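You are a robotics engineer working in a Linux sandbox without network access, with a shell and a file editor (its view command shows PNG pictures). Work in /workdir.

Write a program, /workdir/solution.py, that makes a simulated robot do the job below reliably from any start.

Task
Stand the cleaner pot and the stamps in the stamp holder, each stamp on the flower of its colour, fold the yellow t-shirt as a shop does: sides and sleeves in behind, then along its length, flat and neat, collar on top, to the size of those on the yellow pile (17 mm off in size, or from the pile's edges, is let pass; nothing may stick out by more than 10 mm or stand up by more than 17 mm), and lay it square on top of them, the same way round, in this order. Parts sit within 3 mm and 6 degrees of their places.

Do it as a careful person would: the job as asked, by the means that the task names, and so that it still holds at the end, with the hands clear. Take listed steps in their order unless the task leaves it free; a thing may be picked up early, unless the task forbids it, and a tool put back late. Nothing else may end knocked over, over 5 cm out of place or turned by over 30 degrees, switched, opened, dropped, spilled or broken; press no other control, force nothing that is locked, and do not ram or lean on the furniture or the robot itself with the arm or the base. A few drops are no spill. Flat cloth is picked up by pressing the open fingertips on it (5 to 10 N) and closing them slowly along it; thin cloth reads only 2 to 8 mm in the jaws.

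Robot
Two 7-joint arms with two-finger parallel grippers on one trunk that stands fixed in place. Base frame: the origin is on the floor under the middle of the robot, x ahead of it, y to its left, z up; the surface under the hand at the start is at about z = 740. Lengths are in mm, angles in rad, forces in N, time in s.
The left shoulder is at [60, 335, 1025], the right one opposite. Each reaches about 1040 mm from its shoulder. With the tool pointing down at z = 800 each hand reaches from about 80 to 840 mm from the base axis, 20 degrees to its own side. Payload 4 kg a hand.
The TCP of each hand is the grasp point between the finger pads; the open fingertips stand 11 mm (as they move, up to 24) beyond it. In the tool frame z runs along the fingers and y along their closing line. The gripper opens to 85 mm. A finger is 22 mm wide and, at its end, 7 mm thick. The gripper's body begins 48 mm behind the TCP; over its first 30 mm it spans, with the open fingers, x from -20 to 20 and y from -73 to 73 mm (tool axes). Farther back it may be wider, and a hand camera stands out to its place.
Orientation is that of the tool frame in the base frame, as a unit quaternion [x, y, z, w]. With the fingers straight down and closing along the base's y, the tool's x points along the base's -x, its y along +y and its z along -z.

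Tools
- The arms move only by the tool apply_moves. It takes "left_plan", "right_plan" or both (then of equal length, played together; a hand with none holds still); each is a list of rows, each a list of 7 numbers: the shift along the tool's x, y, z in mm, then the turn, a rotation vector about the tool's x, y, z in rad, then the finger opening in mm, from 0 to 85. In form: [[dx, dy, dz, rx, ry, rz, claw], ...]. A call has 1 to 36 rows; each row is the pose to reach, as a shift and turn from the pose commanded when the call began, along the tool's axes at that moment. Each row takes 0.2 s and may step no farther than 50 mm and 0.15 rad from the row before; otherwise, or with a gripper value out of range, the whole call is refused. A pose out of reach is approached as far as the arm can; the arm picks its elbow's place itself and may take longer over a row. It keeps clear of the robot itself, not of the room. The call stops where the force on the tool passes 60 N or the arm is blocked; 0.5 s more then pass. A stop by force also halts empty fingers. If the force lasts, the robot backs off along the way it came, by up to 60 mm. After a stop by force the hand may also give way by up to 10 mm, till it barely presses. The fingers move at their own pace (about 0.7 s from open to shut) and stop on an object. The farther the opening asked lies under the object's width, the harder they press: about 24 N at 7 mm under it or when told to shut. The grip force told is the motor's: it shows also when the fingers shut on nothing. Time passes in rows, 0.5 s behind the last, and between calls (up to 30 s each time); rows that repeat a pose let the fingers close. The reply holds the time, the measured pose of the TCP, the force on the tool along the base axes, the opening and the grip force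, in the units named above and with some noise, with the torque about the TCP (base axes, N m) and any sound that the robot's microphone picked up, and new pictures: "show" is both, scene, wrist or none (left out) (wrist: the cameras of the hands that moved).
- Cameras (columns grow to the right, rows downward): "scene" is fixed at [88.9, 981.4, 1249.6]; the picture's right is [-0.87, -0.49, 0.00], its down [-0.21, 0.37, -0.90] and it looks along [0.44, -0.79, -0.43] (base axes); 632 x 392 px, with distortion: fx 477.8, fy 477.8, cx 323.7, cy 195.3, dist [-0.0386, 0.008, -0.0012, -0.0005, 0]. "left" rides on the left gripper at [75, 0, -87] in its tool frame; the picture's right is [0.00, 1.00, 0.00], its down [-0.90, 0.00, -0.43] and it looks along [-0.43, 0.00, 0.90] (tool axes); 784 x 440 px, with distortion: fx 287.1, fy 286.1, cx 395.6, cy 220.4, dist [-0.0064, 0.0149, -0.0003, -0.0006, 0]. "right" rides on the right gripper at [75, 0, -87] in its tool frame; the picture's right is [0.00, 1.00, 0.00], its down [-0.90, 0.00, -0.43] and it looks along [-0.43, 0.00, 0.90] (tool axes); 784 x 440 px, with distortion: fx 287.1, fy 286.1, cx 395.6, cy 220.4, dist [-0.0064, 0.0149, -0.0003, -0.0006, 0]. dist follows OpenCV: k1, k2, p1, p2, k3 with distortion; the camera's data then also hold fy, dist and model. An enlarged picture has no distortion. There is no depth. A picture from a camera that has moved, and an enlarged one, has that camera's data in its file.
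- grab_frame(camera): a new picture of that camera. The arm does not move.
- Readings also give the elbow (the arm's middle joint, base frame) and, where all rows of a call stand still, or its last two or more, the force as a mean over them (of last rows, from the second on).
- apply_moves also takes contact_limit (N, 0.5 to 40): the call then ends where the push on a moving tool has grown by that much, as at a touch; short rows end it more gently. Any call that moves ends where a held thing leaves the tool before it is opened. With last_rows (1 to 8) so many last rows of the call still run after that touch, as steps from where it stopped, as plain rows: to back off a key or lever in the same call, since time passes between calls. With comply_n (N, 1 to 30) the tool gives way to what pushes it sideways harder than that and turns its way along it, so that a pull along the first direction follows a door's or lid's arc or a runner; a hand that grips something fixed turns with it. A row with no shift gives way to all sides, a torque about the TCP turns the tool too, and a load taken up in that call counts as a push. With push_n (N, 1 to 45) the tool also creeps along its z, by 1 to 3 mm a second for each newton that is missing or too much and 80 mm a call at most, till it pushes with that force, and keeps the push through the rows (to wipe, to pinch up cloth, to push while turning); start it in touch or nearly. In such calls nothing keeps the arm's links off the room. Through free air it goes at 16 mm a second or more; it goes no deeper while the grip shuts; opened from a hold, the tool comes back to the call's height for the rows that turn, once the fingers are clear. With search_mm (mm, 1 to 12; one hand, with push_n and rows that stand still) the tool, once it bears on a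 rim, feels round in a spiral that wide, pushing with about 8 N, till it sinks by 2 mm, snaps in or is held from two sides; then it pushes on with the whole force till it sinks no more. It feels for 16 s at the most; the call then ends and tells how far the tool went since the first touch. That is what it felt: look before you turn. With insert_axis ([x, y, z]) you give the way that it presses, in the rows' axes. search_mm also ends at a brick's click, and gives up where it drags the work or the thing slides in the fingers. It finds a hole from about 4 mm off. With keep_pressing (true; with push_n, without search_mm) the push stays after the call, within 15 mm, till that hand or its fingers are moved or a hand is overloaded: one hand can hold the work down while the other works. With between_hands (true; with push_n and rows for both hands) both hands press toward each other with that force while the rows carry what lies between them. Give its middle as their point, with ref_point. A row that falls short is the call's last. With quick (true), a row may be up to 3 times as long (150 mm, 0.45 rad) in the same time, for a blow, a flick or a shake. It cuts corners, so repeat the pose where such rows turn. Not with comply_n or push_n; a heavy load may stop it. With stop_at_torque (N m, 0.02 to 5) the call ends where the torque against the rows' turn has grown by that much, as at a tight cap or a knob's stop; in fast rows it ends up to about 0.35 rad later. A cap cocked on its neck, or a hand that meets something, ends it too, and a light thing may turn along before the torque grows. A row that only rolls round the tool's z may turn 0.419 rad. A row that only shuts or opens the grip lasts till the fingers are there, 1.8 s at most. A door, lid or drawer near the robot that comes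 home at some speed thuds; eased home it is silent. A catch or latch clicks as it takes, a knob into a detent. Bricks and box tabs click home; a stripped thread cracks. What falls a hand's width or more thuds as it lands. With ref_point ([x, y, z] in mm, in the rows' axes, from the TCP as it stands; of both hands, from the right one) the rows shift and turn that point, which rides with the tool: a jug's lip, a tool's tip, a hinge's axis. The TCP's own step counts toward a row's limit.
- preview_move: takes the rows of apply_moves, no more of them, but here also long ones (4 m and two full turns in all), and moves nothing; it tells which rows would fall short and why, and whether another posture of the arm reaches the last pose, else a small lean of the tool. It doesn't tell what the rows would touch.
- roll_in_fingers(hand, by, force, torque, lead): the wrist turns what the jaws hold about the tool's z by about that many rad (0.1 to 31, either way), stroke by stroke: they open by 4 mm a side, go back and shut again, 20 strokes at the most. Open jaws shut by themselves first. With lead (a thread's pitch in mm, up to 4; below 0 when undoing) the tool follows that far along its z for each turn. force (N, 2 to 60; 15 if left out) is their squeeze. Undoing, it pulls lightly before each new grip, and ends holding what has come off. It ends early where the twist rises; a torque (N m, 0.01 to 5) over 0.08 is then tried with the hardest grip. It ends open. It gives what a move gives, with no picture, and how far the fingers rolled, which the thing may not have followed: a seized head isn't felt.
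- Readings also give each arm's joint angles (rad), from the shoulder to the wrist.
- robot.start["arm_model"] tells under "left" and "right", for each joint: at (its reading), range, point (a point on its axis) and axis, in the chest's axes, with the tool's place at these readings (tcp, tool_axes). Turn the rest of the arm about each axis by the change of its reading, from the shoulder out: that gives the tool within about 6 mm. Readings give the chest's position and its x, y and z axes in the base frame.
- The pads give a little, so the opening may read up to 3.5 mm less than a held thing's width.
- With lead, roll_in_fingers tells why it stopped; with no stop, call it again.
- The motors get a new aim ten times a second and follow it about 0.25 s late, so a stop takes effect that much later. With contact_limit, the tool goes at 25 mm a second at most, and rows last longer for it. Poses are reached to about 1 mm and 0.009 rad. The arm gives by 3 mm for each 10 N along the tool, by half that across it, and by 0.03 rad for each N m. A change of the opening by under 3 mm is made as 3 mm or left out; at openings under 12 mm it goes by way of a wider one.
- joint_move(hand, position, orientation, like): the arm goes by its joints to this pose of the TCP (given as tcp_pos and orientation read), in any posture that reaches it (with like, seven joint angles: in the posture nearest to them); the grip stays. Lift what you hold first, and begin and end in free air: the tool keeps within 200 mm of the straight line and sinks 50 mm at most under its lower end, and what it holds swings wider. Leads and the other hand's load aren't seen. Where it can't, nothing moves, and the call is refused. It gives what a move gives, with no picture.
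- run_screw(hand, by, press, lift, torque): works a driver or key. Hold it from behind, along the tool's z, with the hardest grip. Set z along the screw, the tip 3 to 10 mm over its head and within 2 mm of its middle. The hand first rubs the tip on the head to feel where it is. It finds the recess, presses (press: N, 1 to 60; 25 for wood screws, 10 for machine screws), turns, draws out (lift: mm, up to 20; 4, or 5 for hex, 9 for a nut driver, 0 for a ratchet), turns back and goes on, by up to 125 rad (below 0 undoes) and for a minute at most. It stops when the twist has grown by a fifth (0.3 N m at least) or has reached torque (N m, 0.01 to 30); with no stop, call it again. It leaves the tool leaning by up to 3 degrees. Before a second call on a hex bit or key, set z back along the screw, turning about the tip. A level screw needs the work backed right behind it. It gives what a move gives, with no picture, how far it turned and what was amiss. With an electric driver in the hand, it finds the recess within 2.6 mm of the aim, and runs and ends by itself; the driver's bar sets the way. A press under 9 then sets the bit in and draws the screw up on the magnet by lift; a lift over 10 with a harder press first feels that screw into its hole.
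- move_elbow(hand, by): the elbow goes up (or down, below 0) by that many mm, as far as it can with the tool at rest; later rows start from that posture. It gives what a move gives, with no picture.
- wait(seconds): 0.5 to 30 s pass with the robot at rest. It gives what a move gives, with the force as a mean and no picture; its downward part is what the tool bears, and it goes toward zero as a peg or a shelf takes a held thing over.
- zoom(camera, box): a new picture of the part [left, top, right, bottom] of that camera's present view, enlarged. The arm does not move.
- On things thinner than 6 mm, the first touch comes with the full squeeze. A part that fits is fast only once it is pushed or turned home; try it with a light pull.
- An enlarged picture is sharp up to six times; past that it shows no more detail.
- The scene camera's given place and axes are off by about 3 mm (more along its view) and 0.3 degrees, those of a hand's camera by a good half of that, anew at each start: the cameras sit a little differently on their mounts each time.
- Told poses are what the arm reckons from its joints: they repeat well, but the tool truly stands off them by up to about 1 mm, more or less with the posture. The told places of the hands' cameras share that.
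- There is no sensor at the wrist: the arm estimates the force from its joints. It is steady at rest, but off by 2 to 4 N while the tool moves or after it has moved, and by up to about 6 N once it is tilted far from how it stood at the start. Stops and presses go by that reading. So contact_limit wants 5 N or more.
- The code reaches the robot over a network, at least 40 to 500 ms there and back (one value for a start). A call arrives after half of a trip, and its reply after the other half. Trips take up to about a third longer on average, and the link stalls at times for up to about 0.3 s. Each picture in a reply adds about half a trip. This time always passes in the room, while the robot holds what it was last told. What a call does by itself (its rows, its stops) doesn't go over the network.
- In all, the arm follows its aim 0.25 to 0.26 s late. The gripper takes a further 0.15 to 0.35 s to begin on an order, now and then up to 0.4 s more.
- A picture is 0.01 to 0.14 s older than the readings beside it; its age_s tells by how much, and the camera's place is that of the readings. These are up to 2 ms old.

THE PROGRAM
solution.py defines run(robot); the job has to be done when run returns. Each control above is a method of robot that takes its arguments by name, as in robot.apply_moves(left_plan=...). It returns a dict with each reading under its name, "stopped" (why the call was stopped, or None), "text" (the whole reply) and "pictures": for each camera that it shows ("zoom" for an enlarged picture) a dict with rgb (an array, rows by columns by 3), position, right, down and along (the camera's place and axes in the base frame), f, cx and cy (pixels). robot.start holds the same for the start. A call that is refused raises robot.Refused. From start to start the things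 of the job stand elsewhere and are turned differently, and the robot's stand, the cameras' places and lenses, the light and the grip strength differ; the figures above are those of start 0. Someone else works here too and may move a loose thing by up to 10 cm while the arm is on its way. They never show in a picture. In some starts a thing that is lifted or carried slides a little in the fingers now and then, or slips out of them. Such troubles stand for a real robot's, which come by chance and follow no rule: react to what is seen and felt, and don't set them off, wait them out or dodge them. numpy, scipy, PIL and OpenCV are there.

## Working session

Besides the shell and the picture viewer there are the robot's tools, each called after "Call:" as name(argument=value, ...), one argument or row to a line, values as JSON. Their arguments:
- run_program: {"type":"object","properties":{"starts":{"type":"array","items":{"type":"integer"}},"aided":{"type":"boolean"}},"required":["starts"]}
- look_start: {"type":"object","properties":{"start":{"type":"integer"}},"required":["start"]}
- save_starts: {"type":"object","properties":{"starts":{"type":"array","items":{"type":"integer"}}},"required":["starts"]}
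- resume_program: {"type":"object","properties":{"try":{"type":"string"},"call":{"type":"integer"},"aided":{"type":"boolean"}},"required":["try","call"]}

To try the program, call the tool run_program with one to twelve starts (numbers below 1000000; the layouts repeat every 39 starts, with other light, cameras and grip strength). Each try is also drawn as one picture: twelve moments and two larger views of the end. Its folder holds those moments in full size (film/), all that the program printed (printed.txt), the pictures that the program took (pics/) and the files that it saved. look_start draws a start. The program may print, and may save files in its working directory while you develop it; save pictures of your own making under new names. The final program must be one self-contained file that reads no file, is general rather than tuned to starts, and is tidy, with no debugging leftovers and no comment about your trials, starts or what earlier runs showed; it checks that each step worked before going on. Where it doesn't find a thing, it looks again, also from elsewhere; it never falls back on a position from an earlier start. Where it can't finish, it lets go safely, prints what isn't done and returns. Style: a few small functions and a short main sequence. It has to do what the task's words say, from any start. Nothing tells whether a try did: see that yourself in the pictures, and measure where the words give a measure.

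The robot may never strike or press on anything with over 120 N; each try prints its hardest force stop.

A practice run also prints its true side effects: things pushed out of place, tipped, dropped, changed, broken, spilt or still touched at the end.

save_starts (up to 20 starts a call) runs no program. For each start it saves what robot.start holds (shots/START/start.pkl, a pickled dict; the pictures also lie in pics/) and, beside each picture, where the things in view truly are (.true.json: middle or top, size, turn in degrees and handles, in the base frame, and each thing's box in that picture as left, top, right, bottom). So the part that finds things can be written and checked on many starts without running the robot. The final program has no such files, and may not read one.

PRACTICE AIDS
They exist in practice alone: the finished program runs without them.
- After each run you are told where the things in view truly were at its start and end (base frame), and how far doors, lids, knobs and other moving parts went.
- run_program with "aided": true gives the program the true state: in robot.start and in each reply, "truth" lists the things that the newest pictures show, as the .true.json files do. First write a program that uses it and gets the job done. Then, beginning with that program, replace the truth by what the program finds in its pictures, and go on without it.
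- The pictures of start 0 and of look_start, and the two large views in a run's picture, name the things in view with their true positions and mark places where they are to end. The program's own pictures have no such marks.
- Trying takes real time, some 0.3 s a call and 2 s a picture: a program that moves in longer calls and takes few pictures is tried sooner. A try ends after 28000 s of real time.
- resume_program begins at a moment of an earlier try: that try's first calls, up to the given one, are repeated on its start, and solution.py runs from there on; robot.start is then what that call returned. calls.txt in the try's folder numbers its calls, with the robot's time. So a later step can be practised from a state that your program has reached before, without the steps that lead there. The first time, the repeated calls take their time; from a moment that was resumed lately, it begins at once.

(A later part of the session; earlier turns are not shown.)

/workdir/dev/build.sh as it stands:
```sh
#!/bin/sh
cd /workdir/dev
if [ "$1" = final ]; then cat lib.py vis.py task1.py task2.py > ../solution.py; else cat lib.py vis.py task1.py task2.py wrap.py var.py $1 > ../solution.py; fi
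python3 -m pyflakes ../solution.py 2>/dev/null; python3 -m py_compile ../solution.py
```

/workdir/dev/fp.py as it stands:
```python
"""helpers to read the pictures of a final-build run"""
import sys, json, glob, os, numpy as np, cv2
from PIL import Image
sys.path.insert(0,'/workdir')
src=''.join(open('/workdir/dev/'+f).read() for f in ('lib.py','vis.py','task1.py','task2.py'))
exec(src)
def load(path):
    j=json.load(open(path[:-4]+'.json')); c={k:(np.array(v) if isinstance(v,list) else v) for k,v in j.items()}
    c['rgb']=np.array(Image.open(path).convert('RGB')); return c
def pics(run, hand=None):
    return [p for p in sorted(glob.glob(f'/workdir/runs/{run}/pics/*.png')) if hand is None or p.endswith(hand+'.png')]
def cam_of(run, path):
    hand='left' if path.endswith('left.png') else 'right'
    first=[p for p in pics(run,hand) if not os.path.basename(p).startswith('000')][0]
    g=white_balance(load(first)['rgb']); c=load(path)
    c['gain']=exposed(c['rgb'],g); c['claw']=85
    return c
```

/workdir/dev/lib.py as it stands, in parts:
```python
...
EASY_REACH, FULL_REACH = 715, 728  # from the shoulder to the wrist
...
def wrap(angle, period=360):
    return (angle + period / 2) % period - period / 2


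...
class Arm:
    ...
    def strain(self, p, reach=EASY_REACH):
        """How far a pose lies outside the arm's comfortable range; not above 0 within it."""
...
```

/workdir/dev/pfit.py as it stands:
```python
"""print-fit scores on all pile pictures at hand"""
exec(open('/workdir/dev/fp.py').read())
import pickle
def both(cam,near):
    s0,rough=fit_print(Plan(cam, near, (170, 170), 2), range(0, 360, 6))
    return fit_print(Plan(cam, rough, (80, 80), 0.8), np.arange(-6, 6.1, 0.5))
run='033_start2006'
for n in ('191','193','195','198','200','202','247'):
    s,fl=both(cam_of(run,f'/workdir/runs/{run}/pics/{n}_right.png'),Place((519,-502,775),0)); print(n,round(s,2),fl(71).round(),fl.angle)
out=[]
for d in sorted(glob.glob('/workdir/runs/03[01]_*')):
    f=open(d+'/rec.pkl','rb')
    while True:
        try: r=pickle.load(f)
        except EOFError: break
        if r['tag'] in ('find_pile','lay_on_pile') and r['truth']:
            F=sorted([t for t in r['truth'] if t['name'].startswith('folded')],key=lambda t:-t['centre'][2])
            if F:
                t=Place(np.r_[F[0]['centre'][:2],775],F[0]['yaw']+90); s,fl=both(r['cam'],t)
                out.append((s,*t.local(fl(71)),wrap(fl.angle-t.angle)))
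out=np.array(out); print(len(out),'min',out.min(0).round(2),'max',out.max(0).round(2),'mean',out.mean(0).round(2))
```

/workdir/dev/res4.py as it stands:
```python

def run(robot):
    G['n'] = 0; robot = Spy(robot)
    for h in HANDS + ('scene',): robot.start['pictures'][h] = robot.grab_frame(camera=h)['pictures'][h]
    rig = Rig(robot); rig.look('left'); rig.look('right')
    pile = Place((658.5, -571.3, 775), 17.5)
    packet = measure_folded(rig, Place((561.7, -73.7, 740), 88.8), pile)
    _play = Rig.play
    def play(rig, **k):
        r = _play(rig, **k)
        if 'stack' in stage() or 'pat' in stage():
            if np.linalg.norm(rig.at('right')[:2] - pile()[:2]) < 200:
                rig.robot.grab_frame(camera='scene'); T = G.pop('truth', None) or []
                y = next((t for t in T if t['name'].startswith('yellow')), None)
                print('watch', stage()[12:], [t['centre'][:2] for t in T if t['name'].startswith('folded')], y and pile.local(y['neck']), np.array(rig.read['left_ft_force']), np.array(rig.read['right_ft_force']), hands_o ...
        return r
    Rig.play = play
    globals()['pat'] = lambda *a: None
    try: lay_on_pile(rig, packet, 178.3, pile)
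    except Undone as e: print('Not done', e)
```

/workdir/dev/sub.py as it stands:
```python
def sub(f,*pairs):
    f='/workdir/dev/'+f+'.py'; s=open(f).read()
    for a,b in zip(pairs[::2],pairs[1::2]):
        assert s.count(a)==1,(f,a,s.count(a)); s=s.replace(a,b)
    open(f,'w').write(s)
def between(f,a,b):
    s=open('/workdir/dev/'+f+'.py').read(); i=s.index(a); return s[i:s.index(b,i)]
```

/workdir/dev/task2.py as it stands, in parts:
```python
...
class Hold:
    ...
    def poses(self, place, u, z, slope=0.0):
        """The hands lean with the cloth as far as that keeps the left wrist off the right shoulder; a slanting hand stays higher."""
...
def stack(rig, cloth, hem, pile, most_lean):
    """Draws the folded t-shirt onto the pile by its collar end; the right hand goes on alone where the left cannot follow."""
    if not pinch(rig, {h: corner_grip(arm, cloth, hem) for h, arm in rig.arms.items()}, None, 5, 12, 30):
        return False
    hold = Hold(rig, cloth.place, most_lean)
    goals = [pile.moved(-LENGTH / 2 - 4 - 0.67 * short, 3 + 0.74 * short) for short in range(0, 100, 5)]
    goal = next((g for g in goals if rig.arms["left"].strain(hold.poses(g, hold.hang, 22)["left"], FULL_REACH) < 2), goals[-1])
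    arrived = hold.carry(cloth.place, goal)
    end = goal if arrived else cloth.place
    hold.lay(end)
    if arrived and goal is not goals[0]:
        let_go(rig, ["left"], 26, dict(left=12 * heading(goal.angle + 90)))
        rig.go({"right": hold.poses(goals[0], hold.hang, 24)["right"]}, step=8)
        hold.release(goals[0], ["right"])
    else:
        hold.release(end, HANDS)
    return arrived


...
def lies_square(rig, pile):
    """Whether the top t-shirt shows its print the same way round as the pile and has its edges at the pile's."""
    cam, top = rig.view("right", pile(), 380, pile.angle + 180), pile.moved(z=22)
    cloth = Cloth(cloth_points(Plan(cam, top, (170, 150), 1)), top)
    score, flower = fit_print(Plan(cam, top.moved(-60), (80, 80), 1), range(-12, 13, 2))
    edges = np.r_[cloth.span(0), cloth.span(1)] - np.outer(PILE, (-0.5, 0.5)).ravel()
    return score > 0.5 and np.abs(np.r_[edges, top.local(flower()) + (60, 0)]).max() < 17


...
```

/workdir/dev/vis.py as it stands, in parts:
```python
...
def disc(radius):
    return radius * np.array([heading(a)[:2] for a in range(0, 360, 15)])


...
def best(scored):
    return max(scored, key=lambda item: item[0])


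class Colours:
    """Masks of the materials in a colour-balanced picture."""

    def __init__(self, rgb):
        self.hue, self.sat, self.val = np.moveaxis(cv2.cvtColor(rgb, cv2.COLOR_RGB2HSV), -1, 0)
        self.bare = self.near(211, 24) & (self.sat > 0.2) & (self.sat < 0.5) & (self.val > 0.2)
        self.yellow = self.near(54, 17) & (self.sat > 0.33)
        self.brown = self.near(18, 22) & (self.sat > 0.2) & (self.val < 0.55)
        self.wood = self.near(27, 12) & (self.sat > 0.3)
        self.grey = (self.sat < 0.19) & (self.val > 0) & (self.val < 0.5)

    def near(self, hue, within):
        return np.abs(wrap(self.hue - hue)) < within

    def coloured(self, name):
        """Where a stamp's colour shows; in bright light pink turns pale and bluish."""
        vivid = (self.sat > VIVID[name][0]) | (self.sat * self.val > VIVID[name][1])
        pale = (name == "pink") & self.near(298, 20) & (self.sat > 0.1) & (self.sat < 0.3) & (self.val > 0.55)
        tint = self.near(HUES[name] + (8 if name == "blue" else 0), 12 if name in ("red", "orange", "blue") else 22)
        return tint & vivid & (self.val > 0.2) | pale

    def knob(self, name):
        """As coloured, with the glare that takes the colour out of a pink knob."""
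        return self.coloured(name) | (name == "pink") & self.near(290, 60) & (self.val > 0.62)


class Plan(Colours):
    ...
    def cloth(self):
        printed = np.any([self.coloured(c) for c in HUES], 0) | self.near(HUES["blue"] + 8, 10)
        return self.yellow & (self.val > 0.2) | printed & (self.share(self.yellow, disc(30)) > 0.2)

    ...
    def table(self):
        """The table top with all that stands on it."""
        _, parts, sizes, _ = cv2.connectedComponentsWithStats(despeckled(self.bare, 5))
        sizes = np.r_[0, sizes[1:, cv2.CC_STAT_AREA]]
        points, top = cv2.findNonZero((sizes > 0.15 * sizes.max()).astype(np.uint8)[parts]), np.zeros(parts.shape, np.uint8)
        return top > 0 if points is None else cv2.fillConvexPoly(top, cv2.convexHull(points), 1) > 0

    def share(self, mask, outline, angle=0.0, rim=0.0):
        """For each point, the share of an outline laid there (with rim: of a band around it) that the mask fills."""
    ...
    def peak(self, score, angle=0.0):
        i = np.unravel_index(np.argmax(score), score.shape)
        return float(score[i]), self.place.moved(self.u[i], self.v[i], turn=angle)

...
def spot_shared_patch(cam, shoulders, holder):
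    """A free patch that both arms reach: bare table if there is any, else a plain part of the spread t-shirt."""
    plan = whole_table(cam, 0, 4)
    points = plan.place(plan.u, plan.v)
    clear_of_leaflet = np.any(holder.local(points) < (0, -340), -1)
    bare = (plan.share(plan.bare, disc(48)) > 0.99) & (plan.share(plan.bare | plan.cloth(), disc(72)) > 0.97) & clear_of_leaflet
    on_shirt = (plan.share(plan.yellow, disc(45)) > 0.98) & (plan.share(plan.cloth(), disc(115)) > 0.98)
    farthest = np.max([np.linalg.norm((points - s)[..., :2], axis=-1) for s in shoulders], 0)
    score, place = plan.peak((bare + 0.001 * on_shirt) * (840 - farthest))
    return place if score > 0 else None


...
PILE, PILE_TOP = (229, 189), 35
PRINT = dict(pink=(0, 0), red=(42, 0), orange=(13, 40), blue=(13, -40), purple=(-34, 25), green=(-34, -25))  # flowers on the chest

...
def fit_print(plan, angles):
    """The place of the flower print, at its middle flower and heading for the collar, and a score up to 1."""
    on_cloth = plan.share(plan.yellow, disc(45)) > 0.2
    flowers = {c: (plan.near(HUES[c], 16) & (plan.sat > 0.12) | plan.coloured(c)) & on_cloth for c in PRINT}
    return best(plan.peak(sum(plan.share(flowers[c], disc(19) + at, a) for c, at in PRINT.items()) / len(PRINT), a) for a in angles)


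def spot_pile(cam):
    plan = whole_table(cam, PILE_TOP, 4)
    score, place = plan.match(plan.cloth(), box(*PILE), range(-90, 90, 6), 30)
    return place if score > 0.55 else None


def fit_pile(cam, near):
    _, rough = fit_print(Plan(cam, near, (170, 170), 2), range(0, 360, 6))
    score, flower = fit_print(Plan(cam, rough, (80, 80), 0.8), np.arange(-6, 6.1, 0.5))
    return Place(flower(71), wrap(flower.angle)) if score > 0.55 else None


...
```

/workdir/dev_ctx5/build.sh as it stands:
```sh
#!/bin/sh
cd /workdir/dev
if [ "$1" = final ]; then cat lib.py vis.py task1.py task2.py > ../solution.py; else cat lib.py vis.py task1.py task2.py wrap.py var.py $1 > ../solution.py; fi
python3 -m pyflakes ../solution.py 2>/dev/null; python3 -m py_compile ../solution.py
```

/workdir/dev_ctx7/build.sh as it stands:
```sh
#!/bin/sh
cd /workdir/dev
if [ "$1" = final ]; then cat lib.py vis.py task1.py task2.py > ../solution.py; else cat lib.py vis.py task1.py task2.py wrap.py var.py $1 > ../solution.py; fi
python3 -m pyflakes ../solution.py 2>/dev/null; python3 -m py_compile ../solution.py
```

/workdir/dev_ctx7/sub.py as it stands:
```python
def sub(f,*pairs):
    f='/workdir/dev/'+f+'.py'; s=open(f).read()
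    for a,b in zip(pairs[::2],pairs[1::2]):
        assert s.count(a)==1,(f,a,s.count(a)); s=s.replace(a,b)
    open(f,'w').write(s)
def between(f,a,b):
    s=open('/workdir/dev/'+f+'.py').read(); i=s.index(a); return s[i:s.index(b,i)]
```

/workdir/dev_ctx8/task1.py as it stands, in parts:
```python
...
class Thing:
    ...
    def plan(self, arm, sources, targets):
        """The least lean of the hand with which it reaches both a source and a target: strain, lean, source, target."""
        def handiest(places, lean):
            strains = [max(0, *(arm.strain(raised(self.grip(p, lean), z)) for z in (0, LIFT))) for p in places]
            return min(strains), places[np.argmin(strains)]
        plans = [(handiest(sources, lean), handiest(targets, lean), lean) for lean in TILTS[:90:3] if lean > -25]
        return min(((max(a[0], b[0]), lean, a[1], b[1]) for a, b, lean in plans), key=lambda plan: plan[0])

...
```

```bash
cd /workdir; python3 - <<'E'
exec(open('/workdir/dev/sub.py').read())
sub('vis',
"self.yellow = self.near(54, 17) & (self.sat > 0.33)",
"self.yellow = self.near(50, 13) & (self.sat > 0.33) | self.near(62, 10) & (self.sat > 0.18) & (self.val > 0.7)",
"PRINT = dict(pink=(0, 0), red=(42, 0), orange=(13, 40), blue=(13, -40), purple=(-34, 25), green=(-34, -25))  # flowers on the chest",
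"PRINT = {330: (0, 0), 5: (42, 0), 27: (13, 40), 228: (13, -40), 286: (-34, 25), 112: (-34, -25)}  # the printed flowers, by hue",
between('vis','    flowers = {c: (plan.near','def spot_pile'),
'''    flowers = [(plan.near(hue, 17) & (plan.sat > 0.12) & on_cloth, disc(19) + at) for hue, at in PRINT.items()]
    return best(plan.peak(np.mean([plan.share(*flower, a) for flower in flowers], 0), a) for a in angles)


''',
"wrap(flower.angle)) if score > 0.55","wrap(flower.angle)) if score > 0.38",
"(plan.share(plan.cloth(), disc(115)) > 0.98)","(plan.share(plan.cloth(), disc(115)) > 0.98) & plan.table()",
'''"""Masks of the materials in a colour-balanced picture."""''','''"""Masks of the materials in a colour-balanced picture. Glare turns the yellow cloth pale and greenish."""''')
sub('task2',"return score > 0.5 and np.abs","return score > 0.38 and np.abs")
E
python3 dev/pfit.py; python3 dev/fin.py 033 | cut -c10-; cat dev/regress.py | head -30
```

```text
191 0.51 [ 520. -500.  775.] 353.5
193 0.59 [ 519. -500.  775.] 352.5
195 0.48 [ 520. -500.  775.] 353.5
198 0.58 [ 519. -501.  775.] 352.5
200 0.58 [ 519. -500.  775.] 352.5
202 0.49 [ 520. -500.  775.] 353.5
247 0.51 [ 520. -500.  775.] 353.5
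47 min [ 0.65 -3.   -1.38 -1.5 ] max [0.7  3.78 7.06 1.5 ] mean [0.68 0.33 2.68 0.73]
2000 [ 502. -542.] -22 edges [12.  3. -0. -1.] print 0.77 [-46.  -3.] 0
2001 [ 612. -561.] 22 edges [ 5.  2. -4.  3.] print 0.81 [-57.   6.] 0
2002 [ 627. -351.] -14 edges [10.  2.  2. -9.] print 0.79 [-54.  -7.] 0
2003 [ 533. -471.] 8 edges [10.  4. -6. -6.] print 0.8 [-48.  -8.] 0
2004 [ 531. -448.] -4 edges [ 9.  3. -8. -3.] print 0.78 [-52.  -1.] -8
2005 [ 489. -552.] 16 edges [14.  4. -9. -1.] print 0.79 [-50.   0.] -4
2006 [465.  39.] 92 edges [ 28.  -7.   5. -11.] print 0.62 [-43.   3.] 0
2007 [ 591. -319.] 16 edges [ 8. -0.  2.  4.] print 0.83 [-54.   0.] 0
2008 [ 586. -412.] -2 edges [ 6. -4.  4.  4.] print 0.79 [-58.   5.] 0
2009 [ 612. -393.] 3 edges [ 8. -2. -7. -2.] print 0.8 [-58.   0.] 0
2010 [ 518. -495.] -14 edges [ 8.  6. -2. -1.] print 0.82 [-55.  -0.] 0
2012 [ 656. -565.] 16 edges [-0. -7.  0. -9.] print 0.77 [-66.  -5.] 0
"""regress.py DIR: digests of the kinematic dry run and of the vision on recorded pictures, for comparing two versions"""
import sys
D=sys.argv[1]; sys.argv=sys.argv[:1]
src=open('/workdir/dev/mock.py').read().replace("/workdir/dev/{f}.py",f"/workdir/{D}/{{f}}.py").replace("    def apply_moves(s,**k):\n","    def apply_moves(s,**k):\n        SUM.append(sum(np.abs(v).sum() for h,v in k.items() if h.endswith('plan')))\n")
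for n in (8,23):
    g=dict(SUM=[],print=lambda *a:None); exec(src,g); g['main'](n); print(n,len(g['SUM']),round(sum(g['SUM']),1))
exec(open('/workdir/dev/tv.py').read().replace("/workdir/dev/{f}.py",f"/workdir/{D}/{{f}}.py"))
def dig(x):
    if isinstance(x,Place): return float(x.origin.sum()+x.angle)
    if isinstance(x,(tuple,list)): return sum(map(dig,x))
    return 0 if x is None else len(x) if isinstance(x,str) else float(np.sum(x))
import collections; S=collections.defaultdict(float)
for pat in ('031_start1037',):
  for d,r in recs(pat):
    cam,T,tag=r['cam'],r['T'],r['tag']
    if 'holder' in T: H=Place((*T['holder']['centre'][:2],740),T['holder']['yaw']+90)
    if tag.endswith('advance/search'): S['spot']+=dig([Thing(n).spot(cam,H) for n in ('pot','orange','green')])+dig(spot_room(cam,np.array([60,335,1025.])))+dig(spot_shared_patch(cam,[np.array([60,335,1025.]),np.array([60,-335,1025.])],H))
    if tag.endswith('pick'):
        for n,t in T.items():
            if n in HUES or n=='cleaner':
                if np.linalg.norm(r['at'][:2]-t['centre'][:2])<30: S['fit']+=dig(Thing('pot' if n=='cleaner' else n).fit(cam,Place((*t['centre'][:2],740),0),True))
    if tag=='lacks' and 'dist' not in cam: S['holder']+=dig(fit_outline(cam,HOLDER,H,6))+dig(read_labels(cam,H))
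    if tag.endswith('find_shirt/search'): S['shirt']+=dig(fit_shirt(cam))
    if tag.endswith('find_pile/search'): p=spot_pile(cam); S['pile']+=dig(p)
    if tag=='find_pile': S['pile']+=dig(fit_pile(cam,p))
    if tag.endswith('measure'): S['cloth']+=dig(cloth_points(Plan(cam,Place((580,-50,746)),(200,250),1)))
print({k:round(v,2) for k,v in S.items()})
```

```bash
cd /workdir; sh dev/build.sh res4.py
```

```text
(no output)
```

Call:
resume_program(
  try="033_start2012",
  call=191,
  aided=true,
)

```text
start 2012: the program ran to its end; ended at 400 s after 31 calls; force stops 0; side effects: none; picture: runs/037_start2012/film.png
truly, at the start (base frame, mm): red fabric stamp middle [536.0, 365.0, 764.0], turned -82.0 degrees; blue fabric stamp middle [565.0, 87.0, 764.0], turned -121.0 degrees; green fabric stamp middle [599.0, 184.0, 764.0], turned -78.0 degrees; purple fabric stamp middle [540.0, 254.0, 764.0], turned -110.0 degrees; pink fabric stamp middle [502.0, 136.0, 764.0], turned -56.0 degrees; orange fabric stamp middle [620.0, 302.0, 764.0], turned -112.0 degrees; cleaner pot middle [769.0, -400.0, 769.0], turned -130.0 degrees; yellow t-shirt middle [726.0, -149.0, 742.0], its own corners (two of the hem, then the upper outer ends) [[471.0, -21.0, 742.0], [523.0, -350.0, 742.0], [879.0, -380.0, 743.0], [800.0, 118.0, 743.0]], the middle of its top edge [926.0, -117.0, 742.0], 100% lying open; stamp holder middle [771.0, 250.0, 751.0], turned -90.0 degrees
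truly, at the end (base frame, mm): red fabric stamp middle [706.0, 307.0, 777.0], turned -90.0 degrees; blue fabric stamp middle [706.0, 250.0, 777.0], turned -90.0 degrees; green fabric stamp middle [705.0, 193.0, 777.0], turned -90.0 degrees; purple fabric stamp middle [772.0, 307.0, 777.0], turned -90.0 degrees; pink fabric stamp middle [771.0, 251.0, 777.0], turned -90.0 degrees; orange fabric stamp middle [772.0, 192.0, 777.0], turned -91.0 degrees; cleaner pot middle [833.0, 250.0, 782.0], turned -66.0 degrees; yellow t-shirt middle [643.0, -579.0, 795.0], its own corners (two of the hem, then the upper outer ends) [[704.0, -514.0, 792.0], [730.0, -581.0, 790.0], [637.0, -548.0, 787.0], [695.0, -611.0, 799.0]], the middle of its top edge [748.0, -550.0, 783.0], 26% lying open; folded yellow t-shirt middle [656.0, -568.0, 771.0], turned -75.0 degrees; folded yellow t-shirt middle [658.0, -571.0, 750.0], turned -77.0 degrees
```

```bash
cd /workdir; grep -E "^watch|holds|hang|!!" $(ls -d runs/* | tail -1)/log.txt | tr -s ' ' | cut -c1-250
```

```text
 !! #13 apply_moves lay_on_pile/stack/stack stopped in row 25 (left hand): the held thing left the tool; the commanded pose is now the measured one [] [282.9, 150.9, 1334.1] [455.9, -209.1, 1099.0] [514.6, 84.5, 769.0] [627.3, 81.2, 771.3]
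[369s 137r #14] holds -> True l aim[ 12. -0.2 269.1 76.3] got[18.4 -1.6 3.9] w8.8 elb[ 282 152 1335] r aim[-11.7 17.2 269.1 69.7] got[-9.6 6.7 5.8] w9.1 elb[ 456 -210 1100]
[372s 165r #15] holds -> True l aim[ 12. -0.2 269.1 76.3] got[ 14. -142.6 232.1] w8.4 elb[ 215 -3 1231] r aim[-11.7 17.2 269.1 69.7] got[ -12.6 -143.1 229.1] w9.1 elb[ 419 -436 1214]
watch stack/stack/carry/carry [[656.0, -568.0], [658.0, -571.0]] [-93.9 29.9] [ 2.7 -6.7 -3.6] [-3.3 9.4 -0.7] l[ 492.1 -542.4 980.4 60. -39.4 195.3] w8.0 r[ 528.1 -632.5 977.7 34.9 25.2 196.4] w8.0
hang [ -81.2 -23.6 -124.5 108.4 -210.1 89.3 -211.9 -84. ] hem [-127.4 65.6 -112.1 -11.7] neck [-93.5 20.5] 1027.0
watch stack/stack/lay [[656.0, -568.0], [658.0, -571.0]] [77.7 22. ] [ 1.1 -12.9 -2.6] [-3.9 10.3 3.1] l[ 661.3 -493.8 806.7 43.2 -48.9 196. ] w8.0 r[ 689. -589.1 797.6 12.5 18.6 195.8] w8.0
watch stack/stack [[656.0, -568.0], [658.0, -571.0]] [76.5 1.4] [-1.5 -0.7 -2.7] [-1.7 1.3 1.6] l[ 647.8 -459.9 868.3 40.3 -43. 196.4] w25.9 r[ 688.8 -599.8 798.5 13.1 17.5 195.6] w8.0
watch stack/stack [[656.0, -568.0], [658.0, -571.0]] [87. -5.1] [-1.5 -0.9 -2.6] [-2.5 0.5 1.6] l[ 647.5 -460.5 868.9 40.3 -43.3 196.3] w25.9 r[ 712.7 -605.8 798.6 12.9 18.1 195.8] w8.0
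watch stack/stack [[656.0, -568.0], [658.0, -571.0]] [88.6 -6.7] [-1.5 -0.8 -2.5] [-1.3 0.3 3.7] l[ 647.4 -460.3 868.9 40.3 -43.3 196.3] w25.9 r[ 713.1 -607.8 795.2 13. 18.2 195.8] w8.0
watch stack/stack [[656.0, -568.0], [658.0, -571.0]] [91.8 -6.6] [-1.5 -0.9 -2.8] [-0.3 -0.2 -0.3] l[ 647.6 -460.4 868.6 40.3 -43.2 196.3] w25.9 r[ 711.2 -628.3 865.3 13.6 17.9 195.8] w30.1
```

```bash
cd /workdir; python3 - <<'E'
exec(open('/workdir/dev/sub.py').read())
sub('task2',
"""goal = next((g for g in goals if rig.arms["left"].strain(hold.poses(g, hold.hang, 22)["left"], FULL_REACH) < 2), goals[-1])""",
"""goal = next((g for g in goals if np.hypot(*hold.poses(g, hold.hang, 22)["left"][3:5]) < 60), goals[-1])""")
E
python3 dev/mock.py 23 12 35 27 8 1 2>&1 | tail -12 | cut -c1-200; sh dev/build.sh; cat dev/light.py | head -14 | cut -c1-200
```

```text
Done.
23 (726, -149) [ 656. -569.] t 340 {'lay_on_pile/stack/carry/play.left.strain': 1, 'lay_on_pile/stack/carry/play.left.roll': 1, 'lay_on_pile/stack/carry/play.left.tilt': 11, 'lay_on_pile/stack/lay/pla
Done.
12 (676, -149) [ 612. -565.] t 341 {'lay_on_pile/stack/carry/play.left.strain': 1, 'lay_on_pile/stack/carry/play.left.roll': 4, 'lay_on_pile/stack/carry/play.left.tilt': 16, 'lay_on_pile/stack/lay/pla
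Done.
35 (626, -149) [ 546. -529.] t 337 {'lay_on_pile/stack/carry/play.left.strain': 1, 'lay_on_pile/stack/carry/play.left.roll': 8, 'lay_on_pile/stack/lay/play.left.strain': 0}
Done.
27 (626, -149) [ 571. -552.] t 346 {'lay_on_pile/stack/carry/play.left.roll': 8, 'lay_on_pile/stack/lay/play.left.strain': 1, 'lay_on_pile/stack/lay/play.left.tilt': 3, 'lay_on_pile/stack/let_go/play.
Done.
8 (526, 1) [ 415. -313.] t 353 {'fold_in_half/fold_length/swing/play..near': 2, 'lay_on_pile/stack/carry/play.left.roll': 8}
Done.
1 (626, 51) [ 558. -306.] t 355 {'fold_in_half/fold_length/swing/play..near': 4, 'fold_in_half/fold_length/let_go/play..near': 0, 'lay_on_pile/stack/carry/play.left.roll': 8}
exec(open('/workdir/dev/tv.py').read())
rows=[]; ims={}
for n in range(1000,1080):
    s=pickle.load(open(f'/workdir/shots/{n}/start.pkl','rb')); row=[n]
    for h in HANDS:
        rgb=s['pictures'][h]['rgb']; t=TABLE_COLOUR/white_balance(rgb); c=Colours((rgb*white_balance(rgb)).astype(np.float32)); v=c.val[:250][cv2.erode(c.bare.astype(np.uint8),np.ones((7,7)))[:250]>0]
        g=cv2.cvtColor(rgb,cv2.COLOR_RGB2GRAY).astype(np.float32)
        row+=[t[1],100*t[2]/t[0],100*np.percentile(v,98)/np.percentile(v,10),10*np.median(np.abs(cv2.Laplacian(g,-1))[:250])*100/t[1]]; ims[n,h]=rgb
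    rows.append(row)
R=np.array(rows); items=[]
for k,name in enumerate(('Lbright','Lblue','Lcontrast','Lnoise','Rbright','Rblue','Rcontrast','Rnoise'),1):
    o=np.argsort(R[:,k]); print(name,[(int(R[i,0]),int(R[i,k])) for i in o[:3]],int(np.median(R[:,k])),[(int(R[i,0]),int(R[i,k])) for i in o[-3:]])
    for i in ((o[0],o[-1]) if k%4 in(1,2) else (o[-2],o[-1])): items.append((f'{int(R[i,0])} {name}',ims[int(R[i,0]),HANDS[k>4]]))
sheet(items,4,380)
```

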